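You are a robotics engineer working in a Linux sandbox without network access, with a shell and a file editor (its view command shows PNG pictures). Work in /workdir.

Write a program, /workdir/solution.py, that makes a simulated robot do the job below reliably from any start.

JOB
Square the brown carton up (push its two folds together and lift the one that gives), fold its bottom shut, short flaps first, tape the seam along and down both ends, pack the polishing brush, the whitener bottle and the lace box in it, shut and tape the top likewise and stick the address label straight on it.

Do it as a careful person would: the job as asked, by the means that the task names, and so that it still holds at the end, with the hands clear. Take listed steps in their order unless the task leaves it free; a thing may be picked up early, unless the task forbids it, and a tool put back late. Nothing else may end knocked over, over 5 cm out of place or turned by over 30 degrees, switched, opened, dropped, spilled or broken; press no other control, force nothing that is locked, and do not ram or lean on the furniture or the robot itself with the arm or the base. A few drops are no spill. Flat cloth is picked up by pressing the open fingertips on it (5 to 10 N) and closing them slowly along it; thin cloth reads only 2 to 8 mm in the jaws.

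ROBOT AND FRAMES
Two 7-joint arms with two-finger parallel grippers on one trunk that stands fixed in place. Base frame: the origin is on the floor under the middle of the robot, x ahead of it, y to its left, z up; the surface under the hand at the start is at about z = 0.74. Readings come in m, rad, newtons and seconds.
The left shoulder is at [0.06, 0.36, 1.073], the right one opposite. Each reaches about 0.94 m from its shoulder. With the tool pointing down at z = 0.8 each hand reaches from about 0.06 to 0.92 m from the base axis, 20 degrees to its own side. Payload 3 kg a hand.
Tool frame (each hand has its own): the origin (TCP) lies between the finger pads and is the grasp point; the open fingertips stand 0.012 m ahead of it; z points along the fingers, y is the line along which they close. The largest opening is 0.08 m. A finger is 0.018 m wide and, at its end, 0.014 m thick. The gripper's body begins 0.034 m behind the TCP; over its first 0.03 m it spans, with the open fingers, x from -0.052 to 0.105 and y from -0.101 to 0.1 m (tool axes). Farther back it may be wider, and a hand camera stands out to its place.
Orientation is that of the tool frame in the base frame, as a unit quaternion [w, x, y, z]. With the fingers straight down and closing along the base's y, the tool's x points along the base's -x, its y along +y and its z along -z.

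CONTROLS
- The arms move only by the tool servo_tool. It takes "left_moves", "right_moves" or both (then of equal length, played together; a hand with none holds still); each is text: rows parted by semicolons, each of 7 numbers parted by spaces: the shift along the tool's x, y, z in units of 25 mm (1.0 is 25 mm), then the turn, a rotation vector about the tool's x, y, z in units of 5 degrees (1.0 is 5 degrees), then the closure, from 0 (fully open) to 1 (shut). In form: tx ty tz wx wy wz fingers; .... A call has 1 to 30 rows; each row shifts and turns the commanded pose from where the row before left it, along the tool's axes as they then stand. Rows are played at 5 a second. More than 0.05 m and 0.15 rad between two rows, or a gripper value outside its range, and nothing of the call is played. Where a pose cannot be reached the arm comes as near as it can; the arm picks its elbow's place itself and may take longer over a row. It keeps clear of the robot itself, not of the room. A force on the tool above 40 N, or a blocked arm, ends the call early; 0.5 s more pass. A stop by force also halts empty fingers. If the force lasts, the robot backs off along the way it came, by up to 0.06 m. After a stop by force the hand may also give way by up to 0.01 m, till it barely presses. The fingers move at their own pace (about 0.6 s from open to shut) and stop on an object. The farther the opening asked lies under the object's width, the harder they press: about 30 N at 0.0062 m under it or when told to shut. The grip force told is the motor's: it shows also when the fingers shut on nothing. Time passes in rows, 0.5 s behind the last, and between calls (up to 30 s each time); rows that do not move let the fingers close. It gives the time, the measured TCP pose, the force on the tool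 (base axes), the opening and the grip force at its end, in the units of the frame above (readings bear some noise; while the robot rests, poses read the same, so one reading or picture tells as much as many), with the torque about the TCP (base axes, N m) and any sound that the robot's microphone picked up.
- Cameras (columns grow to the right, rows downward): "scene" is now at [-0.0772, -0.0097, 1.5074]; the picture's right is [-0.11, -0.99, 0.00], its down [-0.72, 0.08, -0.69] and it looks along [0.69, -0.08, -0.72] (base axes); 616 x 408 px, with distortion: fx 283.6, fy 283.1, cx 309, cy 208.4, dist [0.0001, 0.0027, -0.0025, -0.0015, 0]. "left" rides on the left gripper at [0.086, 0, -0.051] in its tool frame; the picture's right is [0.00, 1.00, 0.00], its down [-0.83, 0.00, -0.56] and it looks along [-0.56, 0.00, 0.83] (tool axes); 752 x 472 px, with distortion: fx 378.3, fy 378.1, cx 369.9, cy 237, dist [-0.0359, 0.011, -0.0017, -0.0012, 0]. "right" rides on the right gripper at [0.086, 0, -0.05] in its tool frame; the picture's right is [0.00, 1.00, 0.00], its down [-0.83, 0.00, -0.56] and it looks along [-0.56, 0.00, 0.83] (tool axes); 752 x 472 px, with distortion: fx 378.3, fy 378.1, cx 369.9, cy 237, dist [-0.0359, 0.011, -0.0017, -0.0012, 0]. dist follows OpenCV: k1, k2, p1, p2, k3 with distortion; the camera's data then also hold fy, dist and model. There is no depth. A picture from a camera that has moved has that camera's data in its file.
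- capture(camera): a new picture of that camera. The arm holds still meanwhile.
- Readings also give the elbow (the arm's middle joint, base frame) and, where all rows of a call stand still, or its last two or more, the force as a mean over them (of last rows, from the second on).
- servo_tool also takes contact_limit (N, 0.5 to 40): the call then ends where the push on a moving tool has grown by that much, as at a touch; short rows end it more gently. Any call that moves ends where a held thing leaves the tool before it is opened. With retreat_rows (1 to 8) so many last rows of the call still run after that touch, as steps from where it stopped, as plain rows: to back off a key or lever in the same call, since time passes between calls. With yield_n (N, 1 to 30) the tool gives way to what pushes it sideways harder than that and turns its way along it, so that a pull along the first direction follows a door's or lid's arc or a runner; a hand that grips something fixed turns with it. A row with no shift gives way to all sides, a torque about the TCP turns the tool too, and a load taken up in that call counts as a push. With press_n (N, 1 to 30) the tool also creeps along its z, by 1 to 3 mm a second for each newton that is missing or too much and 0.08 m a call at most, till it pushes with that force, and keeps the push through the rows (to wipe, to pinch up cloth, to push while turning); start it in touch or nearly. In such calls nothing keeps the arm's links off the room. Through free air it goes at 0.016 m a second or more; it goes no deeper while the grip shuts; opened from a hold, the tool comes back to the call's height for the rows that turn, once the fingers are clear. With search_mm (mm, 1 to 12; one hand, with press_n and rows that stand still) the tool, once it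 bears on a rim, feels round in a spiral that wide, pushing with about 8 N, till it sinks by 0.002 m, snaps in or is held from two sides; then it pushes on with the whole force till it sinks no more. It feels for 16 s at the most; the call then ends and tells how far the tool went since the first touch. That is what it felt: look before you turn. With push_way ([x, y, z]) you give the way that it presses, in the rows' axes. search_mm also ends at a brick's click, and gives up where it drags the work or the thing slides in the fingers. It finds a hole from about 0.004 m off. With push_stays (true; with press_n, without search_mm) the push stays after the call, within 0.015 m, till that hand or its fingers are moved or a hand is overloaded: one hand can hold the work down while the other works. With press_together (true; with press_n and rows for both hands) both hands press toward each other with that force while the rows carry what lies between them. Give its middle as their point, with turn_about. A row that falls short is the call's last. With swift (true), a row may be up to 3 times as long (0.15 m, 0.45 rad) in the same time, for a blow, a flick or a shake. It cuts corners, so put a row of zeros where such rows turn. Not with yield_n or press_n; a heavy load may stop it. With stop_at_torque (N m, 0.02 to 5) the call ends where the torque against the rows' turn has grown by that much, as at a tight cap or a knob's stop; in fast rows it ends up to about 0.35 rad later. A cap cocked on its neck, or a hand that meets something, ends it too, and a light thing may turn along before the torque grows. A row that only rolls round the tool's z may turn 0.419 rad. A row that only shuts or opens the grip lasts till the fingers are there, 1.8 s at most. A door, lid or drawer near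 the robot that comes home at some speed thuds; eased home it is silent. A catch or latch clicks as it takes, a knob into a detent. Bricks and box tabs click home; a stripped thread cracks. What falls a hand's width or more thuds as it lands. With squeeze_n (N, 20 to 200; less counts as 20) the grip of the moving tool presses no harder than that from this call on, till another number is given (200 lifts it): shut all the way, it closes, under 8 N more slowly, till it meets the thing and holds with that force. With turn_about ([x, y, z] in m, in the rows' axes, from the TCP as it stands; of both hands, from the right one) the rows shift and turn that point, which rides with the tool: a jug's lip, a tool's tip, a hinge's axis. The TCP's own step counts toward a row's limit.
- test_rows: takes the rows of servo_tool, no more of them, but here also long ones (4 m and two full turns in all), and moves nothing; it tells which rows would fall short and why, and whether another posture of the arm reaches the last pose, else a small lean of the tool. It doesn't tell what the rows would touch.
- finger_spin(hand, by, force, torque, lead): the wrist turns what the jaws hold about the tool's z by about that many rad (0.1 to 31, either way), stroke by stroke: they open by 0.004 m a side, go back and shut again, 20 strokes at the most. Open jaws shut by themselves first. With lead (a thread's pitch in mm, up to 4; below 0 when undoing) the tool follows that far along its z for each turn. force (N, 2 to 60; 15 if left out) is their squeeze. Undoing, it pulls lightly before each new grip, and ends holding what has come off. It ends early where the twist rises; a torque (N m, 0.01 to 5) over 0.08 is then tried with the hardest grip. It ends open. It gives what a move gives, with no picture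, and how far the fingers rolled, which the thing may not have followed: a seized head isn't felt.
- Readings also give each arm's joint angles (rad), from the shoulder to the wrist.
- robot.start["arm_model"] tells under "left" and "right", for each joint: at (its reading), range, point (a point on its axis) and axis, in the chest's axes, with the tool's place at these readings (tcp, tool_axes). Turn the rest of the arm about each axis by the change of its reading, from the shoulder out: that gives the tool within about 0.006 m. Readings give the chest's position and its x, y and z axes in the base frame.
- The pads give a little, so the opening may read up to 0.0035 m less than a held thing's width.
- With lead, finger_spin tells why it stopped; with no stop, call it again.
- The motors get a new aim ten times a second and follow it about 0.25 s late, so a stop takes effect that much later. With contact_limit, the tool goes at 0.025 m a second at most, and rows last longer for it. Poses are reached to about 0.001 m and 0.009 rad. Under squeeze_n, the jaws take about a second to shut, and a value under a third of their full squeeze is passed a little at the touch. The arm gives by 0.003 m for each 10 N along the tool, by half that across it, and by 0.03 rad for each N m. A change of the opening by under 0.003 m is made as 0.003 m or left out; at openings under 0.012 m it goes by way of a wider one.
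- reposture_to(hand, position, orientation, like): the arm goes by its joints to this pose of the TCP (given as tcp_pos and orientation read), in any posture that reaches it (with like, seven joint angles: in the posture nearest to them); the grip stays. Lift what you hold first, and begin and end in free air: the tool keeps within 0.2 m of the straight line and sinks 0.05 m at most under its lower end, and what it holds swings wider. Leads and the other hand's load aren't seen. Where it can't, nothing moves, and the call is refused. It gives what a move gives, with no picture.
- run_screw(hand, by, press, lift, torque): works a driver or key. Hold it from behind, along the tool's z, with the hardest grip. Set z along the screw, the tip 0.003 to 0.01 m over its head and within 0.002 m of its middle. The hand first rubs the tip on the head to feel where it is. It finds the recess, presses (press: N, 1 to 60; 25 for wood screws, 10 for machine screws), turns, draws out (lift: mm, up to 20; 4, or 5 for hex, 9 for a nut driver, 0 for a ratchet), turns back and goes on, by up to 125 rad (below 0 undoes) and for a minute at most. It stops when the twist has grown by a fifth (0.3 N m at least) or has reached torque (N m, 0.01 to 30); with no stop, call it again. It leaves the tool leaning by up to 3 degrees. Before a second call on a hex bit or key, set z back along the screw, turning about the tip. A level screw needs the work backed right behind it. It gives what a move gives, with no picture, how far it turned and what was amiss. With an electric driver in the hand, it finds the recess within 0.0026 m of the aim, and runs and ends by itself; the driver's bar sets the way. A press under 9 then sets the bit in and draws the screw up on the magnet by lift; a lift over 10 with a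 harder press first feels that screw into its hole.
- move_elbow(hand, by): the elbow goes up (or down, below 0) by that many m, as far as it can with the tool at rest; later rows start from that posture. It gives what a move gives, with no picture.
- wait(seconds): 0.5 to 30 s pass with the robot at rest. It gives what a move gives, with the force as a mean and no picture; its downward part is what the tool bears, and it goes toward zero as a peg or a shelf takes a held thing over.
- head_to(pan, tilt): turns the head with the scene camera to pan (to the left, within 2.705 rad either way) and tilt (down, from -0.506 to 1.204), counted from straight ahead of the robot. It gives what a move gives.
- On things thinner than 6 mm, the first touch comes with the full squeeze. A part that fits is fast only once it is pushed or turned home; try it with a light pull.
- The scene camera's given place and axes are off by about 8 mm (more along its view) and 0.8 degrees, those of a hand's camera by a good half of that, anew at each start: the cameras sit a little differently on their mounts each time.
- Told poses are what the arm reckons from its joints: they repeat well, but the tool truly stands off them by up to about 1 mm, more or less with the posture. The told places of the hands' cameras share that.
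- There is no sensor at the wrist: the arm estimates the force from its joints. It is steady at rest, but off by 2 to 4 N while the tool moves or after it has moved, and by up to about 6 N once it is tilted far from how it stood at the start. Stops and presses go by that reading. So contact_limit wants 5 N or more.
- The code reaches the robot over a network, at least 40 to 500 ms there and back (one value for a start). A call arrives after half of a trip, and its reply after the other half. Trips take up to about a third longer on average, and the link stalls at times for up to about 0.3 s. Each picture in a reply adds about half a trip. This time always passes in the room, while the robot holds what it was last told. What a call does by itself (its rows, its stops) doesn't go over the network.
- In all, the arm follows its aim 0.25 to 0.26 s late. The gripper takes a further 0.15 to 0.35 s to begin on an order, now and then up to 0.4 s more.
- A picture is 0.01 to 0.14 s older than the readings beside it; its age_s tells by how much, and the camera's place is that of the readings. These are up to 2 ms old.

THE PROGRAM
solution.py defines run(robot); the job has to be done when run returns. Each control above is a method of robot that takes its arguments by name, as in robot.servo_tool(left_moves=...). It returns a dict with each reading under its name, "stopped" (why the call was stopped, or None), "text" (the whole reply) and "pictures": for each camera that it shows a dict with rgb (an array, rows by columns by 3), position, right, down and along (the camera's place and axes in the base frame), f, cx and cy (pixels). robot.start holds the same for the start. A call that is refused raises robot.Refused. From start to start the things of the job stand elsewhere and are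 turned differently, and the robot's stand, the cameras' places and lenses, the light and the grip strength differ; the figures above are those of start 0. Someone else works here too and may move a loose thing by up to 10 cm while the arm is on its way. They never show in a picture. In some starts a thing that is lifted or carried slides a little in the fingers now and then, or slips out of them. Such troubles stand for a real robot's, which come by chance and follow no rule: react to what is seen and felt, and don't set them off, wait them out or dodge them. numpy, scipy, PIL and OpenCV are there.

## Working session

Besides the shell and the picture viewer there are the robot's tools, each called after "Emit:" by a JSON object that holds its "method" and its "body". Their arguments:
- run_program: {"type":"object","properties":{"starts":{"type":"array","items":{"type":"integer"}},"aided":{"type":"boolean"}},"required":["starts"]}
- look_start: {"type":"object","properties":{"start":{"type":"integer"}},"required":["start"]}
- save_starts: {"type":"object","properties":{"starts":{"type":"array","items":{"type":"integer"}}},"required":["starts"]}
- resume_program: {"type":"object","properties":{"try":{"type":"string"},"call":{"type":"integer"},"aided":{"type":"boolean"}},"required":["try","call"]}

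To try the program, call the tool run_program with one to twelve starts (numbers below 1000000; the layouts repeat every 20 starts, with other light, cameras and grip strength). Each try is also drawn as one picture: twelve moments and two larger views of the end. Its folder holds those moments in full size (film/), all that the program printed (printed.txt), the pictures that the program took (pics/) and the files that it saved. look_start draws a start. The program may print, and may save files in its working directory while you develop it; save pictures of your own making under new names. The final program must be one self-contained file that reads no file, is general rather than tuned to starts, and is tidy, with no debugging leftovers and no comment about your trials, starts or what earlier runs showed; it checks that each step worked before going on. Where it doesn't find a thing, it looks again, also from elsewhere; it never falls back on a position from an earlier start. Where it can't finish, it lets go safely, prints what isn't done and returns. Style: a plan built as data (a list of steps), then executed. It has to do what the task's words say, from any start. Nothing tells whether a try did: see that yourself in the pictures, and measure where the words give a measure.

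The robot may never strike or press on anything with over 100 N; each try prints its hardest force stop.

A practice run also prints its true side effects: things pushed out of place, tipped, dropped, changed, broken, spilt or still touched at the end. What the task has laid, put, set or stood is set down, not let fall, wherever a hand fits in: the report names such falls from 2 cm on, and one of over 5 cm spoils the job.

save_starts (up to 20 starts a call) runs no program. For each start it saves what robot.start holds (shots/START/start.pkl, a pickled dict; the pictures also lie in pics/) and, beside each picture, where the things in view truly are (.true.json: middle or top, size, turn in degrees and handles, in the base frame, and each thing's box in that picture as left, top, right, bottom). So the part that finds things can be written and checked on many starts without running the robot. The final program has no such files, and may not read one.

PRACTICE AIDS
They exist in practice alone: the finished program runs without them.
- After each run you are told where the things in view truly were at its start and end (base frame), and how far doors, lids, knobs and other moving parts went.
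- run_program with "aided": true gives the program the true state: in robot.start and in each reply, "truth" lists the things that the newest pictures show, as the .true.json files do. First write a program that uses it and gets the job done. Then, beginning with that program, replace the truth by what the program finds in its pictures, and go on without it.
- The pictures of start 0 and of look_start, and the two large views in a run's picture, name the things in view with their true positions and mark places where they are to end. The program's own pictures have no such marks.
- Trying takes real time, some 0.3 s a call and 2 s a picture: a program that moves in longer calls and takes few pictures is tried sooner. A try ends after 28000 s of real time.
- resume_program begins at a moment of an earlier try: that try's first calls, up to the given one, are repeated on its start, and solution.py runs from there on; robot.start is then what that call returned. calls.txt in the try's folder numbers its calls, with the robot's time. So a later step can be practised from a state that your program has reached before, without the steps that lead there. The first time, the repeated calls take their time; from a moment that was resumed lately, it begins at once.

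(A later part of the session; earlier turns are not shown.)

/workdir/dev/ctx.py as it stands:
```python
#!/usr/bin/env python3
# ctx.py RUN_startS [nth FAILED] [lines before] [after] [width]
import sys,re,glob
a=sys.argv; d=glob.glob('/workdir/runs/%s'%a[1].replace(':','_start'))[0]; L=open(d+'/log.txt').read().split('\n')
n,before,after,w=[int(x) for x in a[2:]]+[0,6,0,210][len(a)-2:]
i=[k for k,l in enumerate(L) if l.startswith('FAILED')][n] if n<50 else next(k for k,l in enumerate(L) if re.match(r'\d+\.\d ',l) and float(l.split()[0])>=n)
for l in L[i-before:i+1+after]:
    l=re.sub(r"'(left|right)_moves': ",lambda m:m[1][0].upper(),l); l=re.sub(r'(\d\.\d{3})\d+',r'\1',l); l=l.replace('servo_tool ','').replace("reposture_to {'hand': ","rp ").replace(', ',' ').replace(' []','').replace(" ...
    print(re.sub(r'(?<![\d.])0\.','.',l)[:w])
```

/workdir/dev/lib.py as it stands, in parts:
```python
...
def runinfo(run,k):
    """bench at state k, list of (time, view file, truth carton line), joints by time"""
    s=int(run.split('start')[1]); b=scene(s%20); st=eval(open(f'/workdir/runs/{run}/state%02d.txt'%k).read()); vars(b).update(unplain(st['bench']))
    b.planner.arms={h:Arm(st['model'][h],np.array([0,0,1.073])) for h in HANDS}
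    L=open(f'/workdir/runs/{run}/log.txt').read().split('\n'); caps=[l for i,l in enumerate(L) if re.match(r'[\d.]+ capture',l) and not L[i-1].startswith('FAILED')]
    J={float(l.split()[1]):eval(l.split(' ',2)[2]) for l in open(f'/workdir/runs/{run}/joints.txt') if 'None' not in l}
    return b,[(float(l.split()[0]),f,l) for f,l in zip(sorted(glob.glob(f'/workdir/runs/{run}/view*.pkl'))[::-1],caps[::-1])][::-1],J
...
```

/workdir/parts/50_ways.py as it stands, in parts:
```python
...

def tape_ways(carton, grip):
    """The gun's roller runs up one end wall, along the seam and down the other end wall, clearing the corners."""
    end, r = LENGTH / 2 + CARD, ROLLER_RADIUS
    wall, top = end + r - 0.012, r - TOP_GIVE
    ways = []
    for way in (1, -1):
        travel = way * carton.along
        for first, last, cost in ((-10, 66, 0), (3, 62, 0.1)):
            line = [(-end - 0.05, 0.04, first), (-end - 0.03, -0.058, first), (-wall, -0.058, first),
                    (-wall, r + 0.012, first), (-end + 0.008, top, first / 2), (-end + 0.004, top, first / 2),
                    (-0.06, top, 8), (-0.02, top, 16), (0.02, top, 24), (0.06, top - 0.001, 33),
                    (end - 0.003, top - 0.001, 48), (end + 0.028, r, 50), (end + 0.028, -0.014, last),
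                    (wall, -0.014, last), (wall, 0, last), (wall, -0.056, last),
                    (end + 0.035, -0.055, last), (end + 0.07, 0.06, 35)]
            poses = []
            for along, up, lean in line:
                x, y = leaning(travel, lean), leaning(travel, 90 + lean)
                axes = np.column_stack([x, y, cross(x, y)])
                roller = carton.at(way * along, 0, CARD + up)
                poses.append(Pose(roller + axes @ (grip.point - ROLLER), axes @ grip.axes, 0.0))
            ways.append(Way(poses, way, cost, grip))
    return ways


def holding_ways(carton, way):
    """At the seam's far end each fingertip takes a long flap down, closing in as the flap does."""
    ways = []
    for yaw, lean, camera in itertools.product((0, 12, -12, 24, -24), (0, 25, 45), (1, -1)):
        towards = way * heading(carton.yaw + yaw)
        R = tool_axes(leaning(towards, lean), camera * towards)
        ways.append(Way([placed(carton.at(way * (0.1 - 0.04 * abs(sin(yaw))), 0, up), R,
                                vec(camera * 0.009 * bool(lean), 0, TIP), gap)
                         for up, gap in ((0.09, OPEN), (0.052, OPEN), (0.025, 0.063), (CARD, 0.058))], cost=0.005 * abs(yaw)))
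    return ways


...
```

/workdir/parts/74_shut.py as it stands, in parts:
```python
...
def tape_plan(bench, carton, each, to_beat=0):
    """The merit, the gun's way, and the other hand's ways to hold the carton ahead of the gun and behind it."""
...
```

```bash
cd /workdir && python3 dev/ctx.py 090:39 0 45 0 190 | head -48
```

```text
578.7 rp 'left'} l p[.672 .185 1.185] F[.5 -.2 -1.6] g.0/16 r p[.485 -.375 1.099] F[1.1 -4.0 4.6] g22.7/21 
581.6 rp 'left'} l p[.579 -.283 .994] F[1.3 1.0 -2.6] g.0/17 r p[.485 -.374 1.099] F[-.6 -3.3 5.2] g22.7/22 
581.6 test_rows {L2} l pNone FNone g.0/0 r pNone FNone g.0/0  ['every row is in reach']
583.9 {L2} l p[.579 -.284 .959] F[-.3 1.7 -1.0] g.0/16 r p[.485 -.374 1.099] F[-.4 -3.3 4.8] g22.7/21 T[.15 -.43 -.27]
586.1 {L7} l p[.579 -.285 .943] F[-2.1 2.0 17.5] g.0/17 r p[.485 -.374 1.099] F[.3 -4.0 3.6] g22.7/21 T[.05 -.46 -.31]
592.2 {R26} l p[.579 -.285 .943] F[-1.6 3.1 17.9] g.0/16 r p[.323 -.384 1.026] F[-.5 -4.1 -2.0] g22.0/21 T[.0 .15 -.31] ['heard: rip rip']
593.5 {R3} l p[.579 -.285 .943] F[-1.6 1.9 17.4] g.0/16 r p[.330 -.384 1.025] F[-.1 -5.0 -2.7] g22.0/21 T[.06 .33 -.14]
595.0 {R3} l p[.579 -.285 .943] F[-1.4 2.2 17.5] g.0/16 r p[.336 -.384 1.025] F[-.5 -4.6 -3.3] g22.0/21 T[-.01 .2 -.04]
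596.2 {R2} l p[.579 -.285 .943] F[-1.4 1.8 17.4] g.0/16 r p[.338 -.383 1.025] F[-.7 -4.0 -3.5] g22.0/21 T[-.03 .31 -.15]
597.5 {R2} l p[.579 -.285 .943] F[-1.3 2.3 17.3] g.0/16 r p[.340 -.384 1.025] F[-.8 -4.6 -3.4] g22.0/22 T[.08 .23 -.34]
598.7 {R2} l p[.579 -.285 .943] F[-1.4 2.0 17.3] g.0/17 r p[.341 -.383 1.025] F[-2.7 -5.1 -3.4] g22.0/21 T[.05 .29 -.18]
599.9 {R2} l p[.579 -.285 .943] F[-1.3 2.2 17.4] g.0/16 r p[.343 -.384 1.025] F[-4.0 -4.7 -3.4] g22.0/21 T[.05 .59 -.14]
601.1 {R2} l p[.579 -.285 .943] F[-1.0 1.8 17.4] g.0/16 r p[.345 -.383 1.025] F[-4.5 -5.0 -2.8] g22.4/21 T[.07 .46 -.4]
602.3 {R2} l p[.579 -.285 .943] F[-1.0 2.2 17.3] g.0/17 r p[.347 -.383 1.025] F[-4.5 -5.1 -2.9] g22.7/20 T[.12 .52 -.3]
606.5 {R17} l p[.579 -.285 .943] F[-1.1 2.0 17.1] g.0/16 r p[.355 -.382 .982] F[-3.2 -4.9 -2.4] g24.1/21 T[.12 .46 -.08]
609.7 {R12} l p[.579 -.285 .943] F[-.5 3.1 17.4] g.0/17 r p[.347 -.383 1.150] F[-.7 -4.4 -4.4] g22.7/21 T[.4 .05 -.28]
611.4 {L4} l p[.579 -.283 .993] F[.8 1.0 -1.6] g.0/16 r p[.347 -.383 1.149] F[-.4 -4.4 -3.9] g22.7/21 T[.4 .13 -.32]
OTHER POSTURE [-1.35 -.57  .85  2.16  .71  1.78 -.16] [-1.267 -.527 .799 2.164 .681 1.74 -.124]
613.3 rp 'right'} l p[.579 -.283 .993] F[-.5 .6 -.8] g.0/17 r p[.467 -.391 1.161] F[-.4 -1.8 -4.5] g22.0/21  ['heard: snap']
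OTHER POSTURE [-.99  .08  .53  1.92  .28  1.16 -.23] [-1.049 .082 .588 1.92 .276 1.155 -.23]
615.3 rp 'right'} l p[.579 -.283 .993] F[.7 1.2 -.6] g.0/16 r p[.595 -.581 1.102] F[.6 -1.3 -3.1] g22.0/20 
617.3 rp 'right'} l p[.579 -.283 .993] F[1.1 1.9 -.6] g.0/17 r p[.703 -.693 .879] F[.2 -1.4 -3.8] g22.0/21 
619.6 rp 'left'} l p[.671 .186 1.186] F[.7 -.2 -1.4] g.0/16 r p[.703 -.693 .879] F[.3 -2.1 -4.1] g22.0/21 
621.9 rp 'left'} l p[.399 .519 1.22] F[.3 .3 -2.4] g.0/17 r p[.703 -.693 .879] F[1.6 -1.2 -3.3] g22.0/21 
621.9 test_rows {R1} l pNone FNone g.0/0 r pNone FNone g.0/0  ['every row is in reach']
624.1 {R5} l p[.400 .519 1.22] F[1.2 -.2 -2.2] g.0/17 r p[.704 -.693 .789] F[.4 .2 -3.0] g22.0/21 T[.03 .51 -.21]
625.5 {R3} l p[.400 .519 1.22] F[1.1 -.2 -2.2] g.0/17 r p[.704 -.694 .777] F[-.1 -1.0 -1.8] g22.0/20 T[.03 -.07 .06]
627.7 {R7} l p[.400 .519 1.22] F[1.2 -.3 -2.1] g.0/16 r p[.703 -.693 .770] F[.6 -1.2 -1.5] g22.0/21 T[-.05 .15 .31]
629.9 {R4} l p[.400 .519 1.22] F[1.3 -.2 -2.3] g.0/16 r p[.703 -.693 .769] F[.6 -1.3 .7] g58.1/0 T[.01 .14 -.01]
631.7 {R5} l p[.400 .519 1.22] F[.4 .8 -1.4] g.0/16 r p[.703 -.693 .879] F[.9 -1.2 .0] g58.1/0 T[.18 .1 .0]
634.3 rp 'right'} l p[.399 .519 1.220] F[.8 -.1 -2.5] g.0/17 r p[.544 -.761 .991] F[.5 .2 .8] g58.1/0 
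636.8 rp 'right'} l p[.399 .519 1.220] F[.1 .4 -1.0] g.0/16 r p[.345 -.662 1.258] F[.5 -.2 .6] g58.1/0 
638.8 rp 'right'} l p[.399 .519 1.220] F[-.6 .8 -1.3] g.0/16 r p[.399 -.520 1.219] F[-.1 -2.0 .7] g58.1/0 
638.8 capture 'scene'}  [.616 -.441 .876] 4.0/90 LBF=93 FBF=90 LW=88 BBF=90
641.8 rp 'right'} l p[.399 .519 1.220] F[.6 .4 .6] g.0/16 r p[.424 -.308 1.221] F[-.6 -.1 .5] g58.1/0 
645.2 rp 'right'} l p[.4 .519 1.220] F[.9 .3 -1.0] g.0/16 r p[.588 -.316 1.177] F[.3 -.8 -.8] g58.1/0 
OTHER POSTURE [ .55  .37 -.64  1.54  .25  1.2  -3.33] [.499 .358 -.578 1.545 .216 1.194 -3.314]
648.4 rp 'right'} l p[.4 .519 1.220] F[-.5 -.1 -1.0] g.0/17 r p[.735 -.348 1.122] F[.6 .2 .2] g58.1/0 
648.4 capture 'right'}  [.616 -.441 .876] 4.0/90 RBF=94 BBF=90 FBF=90 LBF=93 LW=88
650.8 rp 'right'} l p[.400 .519 1.220] F[1.0 .6 -2.3] g.0/16 r p[.655 -.326 1.229] F[.9 -1.8 -.7] g58.1/0 
655.2 rp 'right'} l p[.399 .519 1.220] F[.6 1.5 -.3] g.0/16 r p[.399 -.520 1.22] F[.6 1.2 1.5] g58.1/0 
OTHER POSTURE [ .47  .   -.08  1.74 -.2   1.29  .27] [.407 .002 -.016 1.735 -.201 1.292 .269]
658.0 rp 'left'} l p[.615 .167 1.214] F[-.1 1.1 -.1] g.0/16 r p[.400 -.519 1.220] F[-.6 .0 1.2] g58.1/0 
660.0 rp 'left'} l p[.418 -.320 1.092] F[.1 .4 -.4] g.0/16 r p[.399 -.520 1.220] F[.2 .8 1.0] g58.1/0 
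660.0 capture 'left'}  [.616 -.441 .876] 4.0/90 LBF=93 LW=88 BBF=90 FBF=90 RBF=94
FAILED 3 tape_seam t=660 Trouble('the tape does not hold the seam') ['tape_seam:2348']
```

```bash
cd /workdir && cat parts/30_planner* | sed -n 1,132p; cat dev/f56.py; cat dev/lib.py | head -40
```

```text
# ---------------------------------------------------------------- choosing postures

Way = namedtuple("Way", "poses side cost note", defaults=(0, 0.0, None))
Choice = namedtuple("Choice", "way postures balls merit")
THOROUGH = 60


def merit(slack, room):
    """1 and more is comfortable, below 0 is impossible."""
    slack, room = (slack - 0.04) / 0.2, room / 0.02
    return np.minimum(np.minimum(slack, room), 1) + 0.1 * np.clip(slack, 0, 3) + 0.05 * np.clip(room, 0, 3)


class Planner:
    """Picks, among several ways to do a step, the one that leaves the arms most room."""

    def __init__(self, start):
        chest = np.array(start["chest position"])
        self.arms = {h: Arm(start["arm_model"][h], chest) for h in HANDS}
        self.random = np.random.default_rng(0)
        self.shunned = {h: [] for h in HANDS}

    def seeds(self, hand, targets, each):
        arm = self.arms[hand]
        n = len(targets) * each
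        q = self.random.uniform([0, -0.6, -1.5, 1.2, -2.2, 0.4, arm.low[6] + 0.5],
                                [0, 0.9, 1.5, 2.6, 2.2, 2.2, arm.high[6] - 0.5], (n, 7))
        offset = np.repeat(targets, each, 0) - arm.point[0]
        q[:, 0] = arm.axis[0, 2] * np.arctan2(offset[:, 1], offset[:, 0]) - 0.7 * q[:, 2]
        return np.clip(q, arm.low, arm.high)

    def rate(self, hand, ways, blocks, bulk=(), load=NO_LOAD, each=12, close=()):
        """Follows all ways from several postures, best first.

        Nothing may touch the blocks, only fingers and load the bulk, and only the hand what is close.
        """
        arm = self.arms[hand]
        p = np.array([[pose.p for pose in way.poses] for way in ways])
        R = np.array([[pose.R for pose in way.poses] for way in ways])
        centres, radii = hand_balls(p, R, [[pose.gap for pose in way.poses] for way in ways], load)
        body = slice(FINGER_BALLS, len(HAND_RADII))
        hand_room = np.minimum(2 * clearance(centres, radii, [TRUNK, *blocks]),
                               3 * clearance(centres[..., body, :], radii[body], [FLOOR, *bulk]) + 0.012).min(1)
        index = np.flatnonzero(hand_room > 0)
        if not len(index):
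            return []
        middle = p.shape[1] // 2
        q = self.seeds(hand, p[index, middle], each)
        index = np.repeat(index, each)
        q, miss = arm.solve(q, p[index, middle], R[index, middle], 14, ease=0.15)
        track = q[:, None]
        for k in (*range(middle - 1, -1, -1), *range(1, p.shape[1]), None):
            good = (miss < 0.003) & (arm.slack(q) > 0.04)
            index, track = index[good], track[good]
            if not len(index):
                return []
            if k is not None:
                q, miss = arm.solve(track[:, -1], p[index, k], R[index, k], 3)
                miss += np.abs(q - track[:, -1]).max(1) > 1.0
                track = np.concatenate([track, q[:, None]], 1)
        track = track[:, middle:]
        room = arm.room(track, (centres[index], radii), [FLOOR, *blocks, *bulk, *close]).min(1)
        worth = merit(np.minimum(arm.slack(track), 4 * arm.agility(track)).min(1), np.minimum(room, hand_room[index]))
        worth -= np.array([way.cost for way in ways])[index] * (worth > 0) * np.minimum(worth, 1)
        worth *= 1 - 0.04 * np.abs(track[:, 0, :3]).sum(1)
        for posture in self.shunned[hand]:
            worth *= np.where(np.abs(track - posture).max(2).min(1) < 0.3, 0.4, 1)
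        links, link_radii = arm.balls(track)
        return [Choice(ways[index[i]], track[i],
                       (np.concatenate([links[i], centres[index[i]]], 1), np.concatenate([link_radii, radii])),
                       worth[i]) for i in np.argsort(-worth) if worth[i] > 0]

    def connect(self, hand, begin, end, free):
        """A chain of postures from begin to end whose legs are free, from two trees that grow towards each other, or None."""
        trees = [[[begin]], [[end]]]
        for tried in range(50):
            own, other = trees[::1 - 2 * (tried % 2)]
            tips, far_tips = (np.array([branch[-1] for branch in tree]) for tree in (own, other))
            aims = begin + (end - begin) * self.random.uniform(0, 1, (40, 1)) + self.random.normal(0, 0.3 + 0.02 * tried, (40, 7))
            roots = np.linalg.norm(aims[:, None] - tips, axis=2).argmin(1)
            steps = aims - tips[roots]
            new = tips[roots] + steps * self.random.uniform(0.2, 0.9, (40, 1)) / np.linalg.norm(steps, axis=1, keepdims=True)
            good = (self.arms[hand].slack(new) > 0.12) & free(tips[roots], new, 8)
            own += [own[root] + [q] for root, q in zip(roots[good], new[good])]
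            facing = np.linalg.norm(new[good, None] - far_tips, axis=2).argmin(1)
            for k in np.flatnonzero(free(new[good], far_tips[facing])):
                chain = own[len(tips) + k] + other[facing[k]][::-1]
                return chain[::1 - 2 * (tried % 2)]
        return None

    @staticmethod
    def pair(lefts, rights):
        """The best two choices, one for each hand, that belong together and keep clear of each other."""
        best, best_merit = None, 0
        for keep, side in itertools.product((14, 70), {choice.way.side for choice in lefts}):
            L, R = (varied([c for c in choices if c.way.side == side], keep) for choices in (lefts, rights))
            if not L or not R or keep > 14 and (best_merit > 0.5 or max(len(L), len(R)) <= 14):
                continue
            right_balls = np.array([c.balls[0] for c in R])
            for left in L:
                if left.merit <= best_merit:
                    break
                room = between(*left.balls, right_balls, R[0].balls[1]).min(1)
                own = np.array([c.merit for c in R])
                worth = np.minimum(np.minimum(own, left.merit), room / 0.02) + 0.01 * (own + left.merit) * (room > 0)
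                if worth.max() > best_merit:
                    best, best_merit = {"left": left, "right": R[worth.argmax()]}, worth.max()
        return best_merit, best


def beside(choices, centres, radii):
    """The merit and the best of the choices, given another arm that may be at any of some places (n x m x 3)."""
    best = (0, None)
    for choice in choices:
        if choice.merit <= best[0]:
            break
        room = between(choice.balls[0][:, None], choice.balls[1], centres, radii).min()
        best = max(best, (min(choice.merit, room / 0.02), choice), key=lambda rated: rated[0])
    return best


def varied(choices, keep):
    """The best few choices, leaving out those that repeat a way in nearly the same posture."""
    kept = []
    for choice in choices:
        if all(c.way is not choice.way or np.abs(c.postures[0] - choice.postures[0]).max() > 0.45 for c in kept):
            kept.append(choice)
            if len(kept) == keep:
                break
    return kept

exec(open('/workdir/dev/lib.py').read())
b,_,_=runinfo(sys.argv[1],int(sys.argv[2])); print(cs(b.carton),b.edge,{k:np.round(v,2) for k,v in b.things.items()})
t0=time.process_time(); rows=[]
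P=list(work_places(b)); print(len(P),'places')
for k,c in enumerate(P):
    m=tape_plan(b,c,24,0.15)[0]
    if m:
        mid=glide(b.carton,c,2)[0]
        rows.append((k,m,c.x,c.y,c.yaw,c.overhang(b.edge),carrying_plan(b,c,8)[0],carrying_plan(b,mid,8)[0]))
        print('%d m %.2f at %.3f %.2f %.0f oh %.3f carry %.2f mid %.2f'%rows[-1],flush=True)
print('cpu',time.process_time()-t0)
import pickle,json,glob,sys,time
exec(''.join(open(f).read() for f in sorted(glob.glob('/workdir/parts/[0-8]*.py'))))
np.set_printoptions(precision=3,suppress=True,linewidth=220)
_r=open('/workdir/dev/run.py').read()
exec(_r[_r.index('def cs('):_r.index('def save(')])
def truth(s):
    T={}
    for f in glob.glob(f'/workdir/shots/{s%20}/pics/*.true.json'):
        for t in json.load(open(f))['things']: T[t['name'].replace('red ','')]=t
    return T
def loadview(f,mounts=None):
    p,m,b=pickle.load(open(f,'rb')); p['rgb']=cv2.imdecode(p['rgb'],1)
    cam='scene' if p['rgb'].shape[1]<700 else ('left' if np.linalg.norm(b[0][8:8+40]-p['position'],axis=1).min()<0.03 else 'right')
    v=View(p,mounts[cam] if mounts else m,b); v.name=cam
    K=np.array([[p['f'],0,p['cx']],[0,p['fy'],p['cy']],[0,0,1]]); v.rgb=cv2.undistort(p['rgb'],K,np.array(p['dist']))
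    return v
def state(run,k): return unplain(eval(open(glob.glob(f'/workdir/runs/{run}*/state%02d.txt'%k)[0]).read())['bench'])
def up(v,z): return cv2.resize(v.rgb,None,fx=z,fy=z,interpolation=cv2.INTER_CUBIC)
def px(q,z): return ((q+.5)*z-.5).round().astype(np.int32)
def draw(v,im,c,z,col=(0,255,0)):
    for q in v.project(edge_pieces(v,c)[0](c)): cv2.line(im,tuple(px(q[0],z)),tuple(px(q[-1],z)),col)
def sheet(ims,cols):
    h=max(i.shape[0] for i in ims); w=max(i.shape[1] for i in ims); W=np.zeros((h*((len(ims)+cols-1)//cols),w*cols,3),np.uint8)
    for k,i in enumerate(ims): W[h*(k//cols):h*(k//cols)+i.shape[0],w*(k%cols):w*(k%cols)+i.shape[1]]=i
    cv2.imwrite('/workdir/my/m.png',W[...,::-1])
class Fake:
    def __init__(s,d): s.start=d
def scene(s):
    b=Bench(Fake(pickle.load(open(f'/workdir/shots/{s}/start.pkl','rb')))); vars(b).update(unplain(pickle.load(open('/workdir/my/scenes.pkl','rb'))[s])); return b
import re
def runinfo(run,k):
    """bench at state k, list of (time, view file, truth carton line), joints by time"""
    s=int(run.split('start')[1]); b=scene(s%20); st=eval(open(f'/workdir/runs/{run}/state%02d.txt'%k).read()); vars(b).update(unplain(st['bench']))
    b.planner.arms={h:Arm(st['model'][h],np.array([0,0,1.073])) for h in HANDS}
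    L=open(f'/workdir/runs/{run}/log.txt').read().split('\n'); caps=[l for i,l in enumerate(L) if re.match(r'[\d.]+ capture',l) and not L[i-1].startswith('FAILED')]
    J={float(l.split()[1]):eval(l.split(' ',2)[2]) for l in open(f'/workdir/runs/{run}/joints.txt') if 'None' not in l}
    return b,[(float(l.split()[0]),f,l) for f,l in zip(sorted(glob.glob(f'/workdir/runs/{run}/view*.pkl'))[::-1],caps[::-1])][::-1],J
def true_carton(l,like):
    m=re.search(r"\} \[(.*?)\] (\S+)/90",l)
    if not m: return None
```

```bash
cd /workdir && for d in runs/08[379]_start* runs/090_start*; do echo -n "$(basename $d | sed 's/_start/:/')=$(grep -o 'g22\.[0-9]/[0-9]*' $d/log.txt | cut -d/ -f2 | sort -n | awk '{a[NR]=$1} END{print a[int(NR/2)+1]}') "; done; echo; cat parts/70_steps*
```

```text
083:82=36 083:83=40 083:85=29 083:86=22 083:88=21 083:89=22 083:91=42 083:93=22 083:94=42 083:95=32 083:98=40 083:99=31 087:120=44 087:121=22 087:124=36 087:127=30 087:128=30 087:130=37 087:132=28 087:135=34 087:136=41 087:137=38 087:138=25 087:139= 089:139=35 089:140=24 089:141=30 089:142=31 089:143=37 089:145=34 089:146=24 089:149=25 089:151=21 089:153=21 089:154=25 089:159=39 090:121=22 090:139=35 090:149=25 090:151=21 090:39=21 

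# ---------------------------------------------------------------- the steps

def find_things(bench):
    """Finds the loose things with the head's camera, turning the head where one is missing."""
    seen = {}
    for pan, tilt in ((0, 0), (0.3, 0), (-0.3, 0), (0, 0.25), (0, -0.25)):
        bench.aim_head(pan, tilt)
        view = bench.view()
        if not seen:
            bench.note_room(view)
        for name in (*GOODS, LABEL, GUN):
            if not seen.get(name):
                seen[name] = bench.sight(view, name, seen=0.5)
        if all(seen.values()):
            if pan or tilt:
                bench.aim_head()
            bench.things = {name: s.pose for name, s in seen.items()}
            return seen
    raise Trouble("not found: " + ", ".join(name for name in seen if not seen[name]))


def survey(bench):
    """Finds everything, and sets the three cameras right against each other on the loose things."""
    hands = bench.hands
    bench.note_room(View(bench.robot.start["pictures"]["scene"], bench.mounts["scene"], hands.all_balls()))
    hands.park(bench.blocks())
    seen = {name: [s] for name, s in find_things(bench).items()}
    for hand, names in (("left", (*GOODS, LABEL)), ("right", (GUN,))):
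        places = np.array([bench.things[name][:2] for name in names])
        target = vec(*(places.min(0) + places.max(0)) / 2, TABLE + 0.04)
        poses = bench.take_up(bench.choose({hand: looking_ways(target, OPEN)}))[hand]
        for part in (poses[:1], poses[1:4], poses[4:]):
            hands.move(hand, *part, swing=0.145, hold=1)
            view = bench.view(hand)
            for name in names:
                seen[name] += filter(None, [bench.sight(view, name, bench.things[name])])
    hands.park(bench.blocks())
    view = bench.view()
    for name, first in list(bench.things.items()):
        again = bench.sight(view, name, first, seen=0.5)
        if len(seen[name]) < 3 or not again or math.dist(again.pose[:2], first[:2]) > 0.008:
            del seen[name]
            continue
        seen[name] = [s._replace(pose=vec(*s.pose[:2], first[2] + wrap(s.pose[2] - first[2], SYMMETRY[name])))
                      for s in seen[name] + [again]]
    if GUN not in seen or len(seen) < 3:
        raise Trouble("too few things were seen from all sides")
    poses = calibrate(seen, bench.mounts)
    bench.things = {name: poses[name] if name in poses else getattr(bench.sight(view, name, seen=0.5), "pose", pose)
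                    for name, pose in bench.things.items()}
    bench.note_room(view)
    bench.fixed.append(other_work(view, bench.edge, max(pose[1] for pose in bench.things.values())))
    between_y = (bench.things[LABEL][1] + bench.things[GUN][1]) / 2
    guesses = [Carton(LYING, bench.edge + 0.2, between_y, yaw, 2) for yaw in range(-135, -44, 3)]
    bench.carton, score = bench.fit_carton(view, guesses, 0.16)
    if score < 0.7:
        raise Trouble("the flat carton is not to be seen")
    bench.maybe = [bench.carton]
```

```bash
cd /workdir && ls runs/090_start39/state* | head -30 | xargs -n1 basename | tr '\n' ' '; cat dev/run.py | sed -n 1,200p | grep -n -E "state|def " | head -30; cat dev/bg.sh
```

```text
state01.txt state02.txt state03.txt 7:    def __init__(s,r): s.r=r; s.start=r.start; s.Refused=r.Refused; s.T={}; s.q={}; s.log=open('log.txt','w'); s.ql=open('joints.txt','w'); s.t=r.start.get('time_s',0)
8:    def __getattr__(s,n):
10:        def g(**k):
22:def brief(T):
25:def goods(T): return ' '.join('%s %s/%s/%s'%(n.split()[-1],t.get('centre'),t.get('yaw'),t.get('tilt',0)) for n,t in T.items() if n.split()[-1] in('box','brush','bottle','gun'))
26:def cs(c): return c and '%s %.4f %.4f yaw %.1f sh %.1f fl %s'%(c.stance,c.x,c.y,c.yaw,c.shear,np.round(c.flaps))
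27:def plain(v):
35:def unplain(v):
40:def save(b,k):
42:    open('state%02d.txt'%k,'w').write(repr(dict(t=b.robot.t,bench=plain(st),aim=plain(b.hands.aim),load=plain(b.hands.load),model=b.robot.start['arm_model'])))
43:def restore(robot,S):
50:def _view(self,picture,mount,balls,n=[0]):
54:def name_of(act): return act.__name__ if hasattr(act,'__name__') else act.func.__name__
55:def run(robot):
58:    def logged(k,act):
59:        def g(b):
#!/bin/bash
# bg.sh script args... : two at a time, output in my/bg.txt
export OMP_NUM_THREADS=1 OPENBLAS_NUM_THREADS=1; f=$1; shift; : > /workdir/my/bg.txt
printf '%s\n' ${@:-$(seq 0 19)} | xargs -P2 -I{} sh -c "timeout 1500 python3 $f {} >> /workdir/my/bg.txt 2>&1 || echo {} TIMEOUT/CRASH >> /workdir/my/bg.txt"; sort -s -n -k1,1 /workdir/my/bg.txt
```

```bash
cd /workdir && sed -n 38,90p dev/run.py; grep -n "^## [39] \|^## 1[01]" runs/090_start151/log.txt | head -12; ls runs/090_start151/state* | xargs -n1 basename | tr '\n' ' '
```

```text
    if isinstance(v,list): return [unplain(x) for x in v]
    return v
def save(b,k):
    st={a:v for a,v in vars(b).items() if a not in('robot','hands','planner','rated','found_again')}
    open('state%02d.txt'%k,'w').write(repr(dict(t=b.robot.t,bench=plain(st),aim=plain(b.hands.aim),load=plain(b.hands.load),model=b.robot.start['arm_model'])))
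def restore(robot,S):
    robot.start['arm_model']=S['model']
    if 'left_tcp_pos' not in robot.start or 'chest position' not in robot.start: robot.start.update(robot.wait(seconds=0.5))
    b=Bench(robot); vars(b).update(unplain(S["bench"])); b.hands.aim=unplain(S['aim'])
    b.hands.load={h:(np.array(l[0]).reshape(-1,3),np.array(l[1])) for h,l in unplain(S['load']).items()}
    return b
_View=View.__init__
def _view(self,picture,mount,balls,n=[0]):
    _View(self,picture,mount,balls); n[0]+=1
    pickle.dump(({k:(cv2.imencode('.png',v)[1] if k=='rgb' else v) for k,v in picture.items()},mount.copy(),balls),open('view%03d.pkl'%n[0],'wb'))
View.__init__=_view
def name_of(act): return act.__name__ if hasattr(act,'__name__') else act.func.__name__
def run(robot):
    robot=Proxy(robot)
    b=restore(robot,STATE) if STATE else Bench(robot)
    def logged(k,act):
        def g(b):
            t0,c0=time.time(),time.process_time()
            print('##',k,name_of(act),file=robot.log,flush=True)
            try: act(b)
            except Exception as e:
                msg=('FAILED',k,name_of(act),'t=%.0f'%robot.t,repr(e)[:200],[f'{f.name}:{f.lineno}' for f in traceback.extract_tb(e.__traceback__)][1:6])
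                print(*msg); print(*msg,file=robot.log,flush=True); robot.capture(camera='scene'); raise
            finally: print('#=',k,name_of(act),'t=%.0f real %.0f cpu %.0f'%(robot.t,time.time()-t0,time.process_time()-c0),cs(b.carton),'|',brief(robot.T),goods(robot.T) if name_of(act)=='pack' else '',file=robot.log,flush=True)
        return g
    for k,(text,acts) in list(enumerate(PLAN))[FIRST:LAST]:
        acts=[logged(k,a) for a in acts]
        try: ok=carry_out(b,text,acts) if RETRY else ([a(b) for a in acts],True)[1]
        except Exception as e: ok=False; print(repr(e)[:200],[f'{f.name}:{f.lineno}' for f in traceback.extract_tb(e.__traceback__)][-3:])
        if not ok: print('GAVE UP at',k,text); return
        save(b,k+1)
    print('ALL DONE',cs(b.carton),'|',brief(robot.T))
139:## 3 need
141:## 3 make_room
143:## 3 tape_seam
489:## 9 need
491:## 9 make_room
493:## 9 tape_seam
578:## 10 need
580:## 10 make_room
601:## 10 peel_label
614:## 10 lay_label
637:## 11 press_label
state01.txt state02.txt state03.txt state04.txt state05.txt state06.txt state07.txt state08.txt state09.txt state10.txt state11.txt state12.txt state13.txt 
```

```bash
cd /workdir && cat > dev/f57.py <<'EOF'
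exec(open('/workdir/dev/lib.py').read())
# merit of the taping with steeper far-wall leans, at the places really used
src=open('/workdir/parts/50_ways.py').read(); src=src[src.index('def tape_ways'):src.index('def holding_ways')]
run=sys.argv[1]
L=open(f'/workdir/runs/{run}/log.txt').read().split('\n')
out=[]
for k in (3,9):
    try: b,_,_=runinfo(run,k)
    except Exception as e: continue
    l=[x for x in L if x.startswith('#= %d make_room'%k)]
    if not l: continue
    m=re.search(r'cpu \d+ (.*?) (\S+) (\S+) yaw (\S+)',l[0]); c=b.carton._replace(x=float(m[2]),y=float(m[3]),yaw=float(m[4])); b.carton=c
    row=[]
    for opts in ('((-10, 66, 0), (3, 62, 0.1))','((-10, 76, 0), (3, 76, 0.1))','((-10, 84, 0), (3, 84, 0.1))'):
        exec(src.replace('((-10, 66, 0), (3, 62, 0.1))',opts))
        row.append('%.2f'%tape_plan(b,c,40)[0])
    out.append('%d: %.2f %.2f %.0f  '%(k,c.x,c.y,c.yaw)+' '.join(row))
print(run,' | '.join(out))
EOF
time dev/bg.sh dev/f57.py 090_start39 090_start121 090_start151 090_start139 090_start149 089_start140 089_start141 089_start142 089_start143 089_start145 089_start146 089_start153 089_start154 089_start159
```

```text
089_start140 3: 0.51 -0.20 -147  0.84 1.01 1.02 | 9: 0.50 -0.20 -145  0.84 0.84 0.53
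089_start142 3: 0.51 -0.16 -139  0.95 1.01 1.00 | 9: 0.44 -0.24 -130  1.07 0.86 0.51
089_start141 3: 0.52 -0.20 -136  0.58 0.65 0.34 | 9: 0.50 -0.20 -140  1.04 1.00 0.52
089_start143 3: 0.49 -0.28 -146  0.86 0.66 0.85 | 9: 0.44 -0.28 -149  1.05 0.90 0.51
089_start145 3: 0.52 -0.24 -140  0.77 0.54 0.60 | 9: 0.44 -0.24 -141  1.02 0.77 0.53
089_start153 3: 0.49 -0.16 -128  0.99 0.91 0.94 | 9: 0.44 -0.20 -140  1.06 0.92 0.00
089_start146 3: 0.54 -0.16 -148  0.53 0.00 0.00 | 9: 0.54 -0.20 -151  0.94 1.00 0.49
089_start159 3: 0.61 -0.29 -98  0.00 0.00 0.00 | 9: 0.61 -0.28 11  0.56 0.00 0.00
089_start154 3: 0.51 -0.20 -154  0.38 0.00 0.00 | 9: 0.51 -0.20 -148  1.09 1.01 0.51
090_start39 3: 0.61 -0.36 4  0.45 0.00 0.00
090_start121 3: 0.52 -0.20 -138  0.82 0.99 0.64 | 9: 0.51 -0.24 -139  0.99 0.13 0.00
090_start151 3: 0.54 -0.16 -147  0.86 0.00 0.00 | 9: 0.54 -0.16 -150  0.80 0.81 0.00
090_start139 3: 0.62 -0.35 -177  0.39 0.00 0.00 | 9: 0.62 -0.28 -168  0.48 0.00 0.00
090_start149 3: 0.45 -0.16 -120  1.04 0.65 0.77 | 9: 0.42 -0.24 -130  1.00 0.54 0.11
real	0m18.738s
user	0m28.558s
sys	0m1.125s
```

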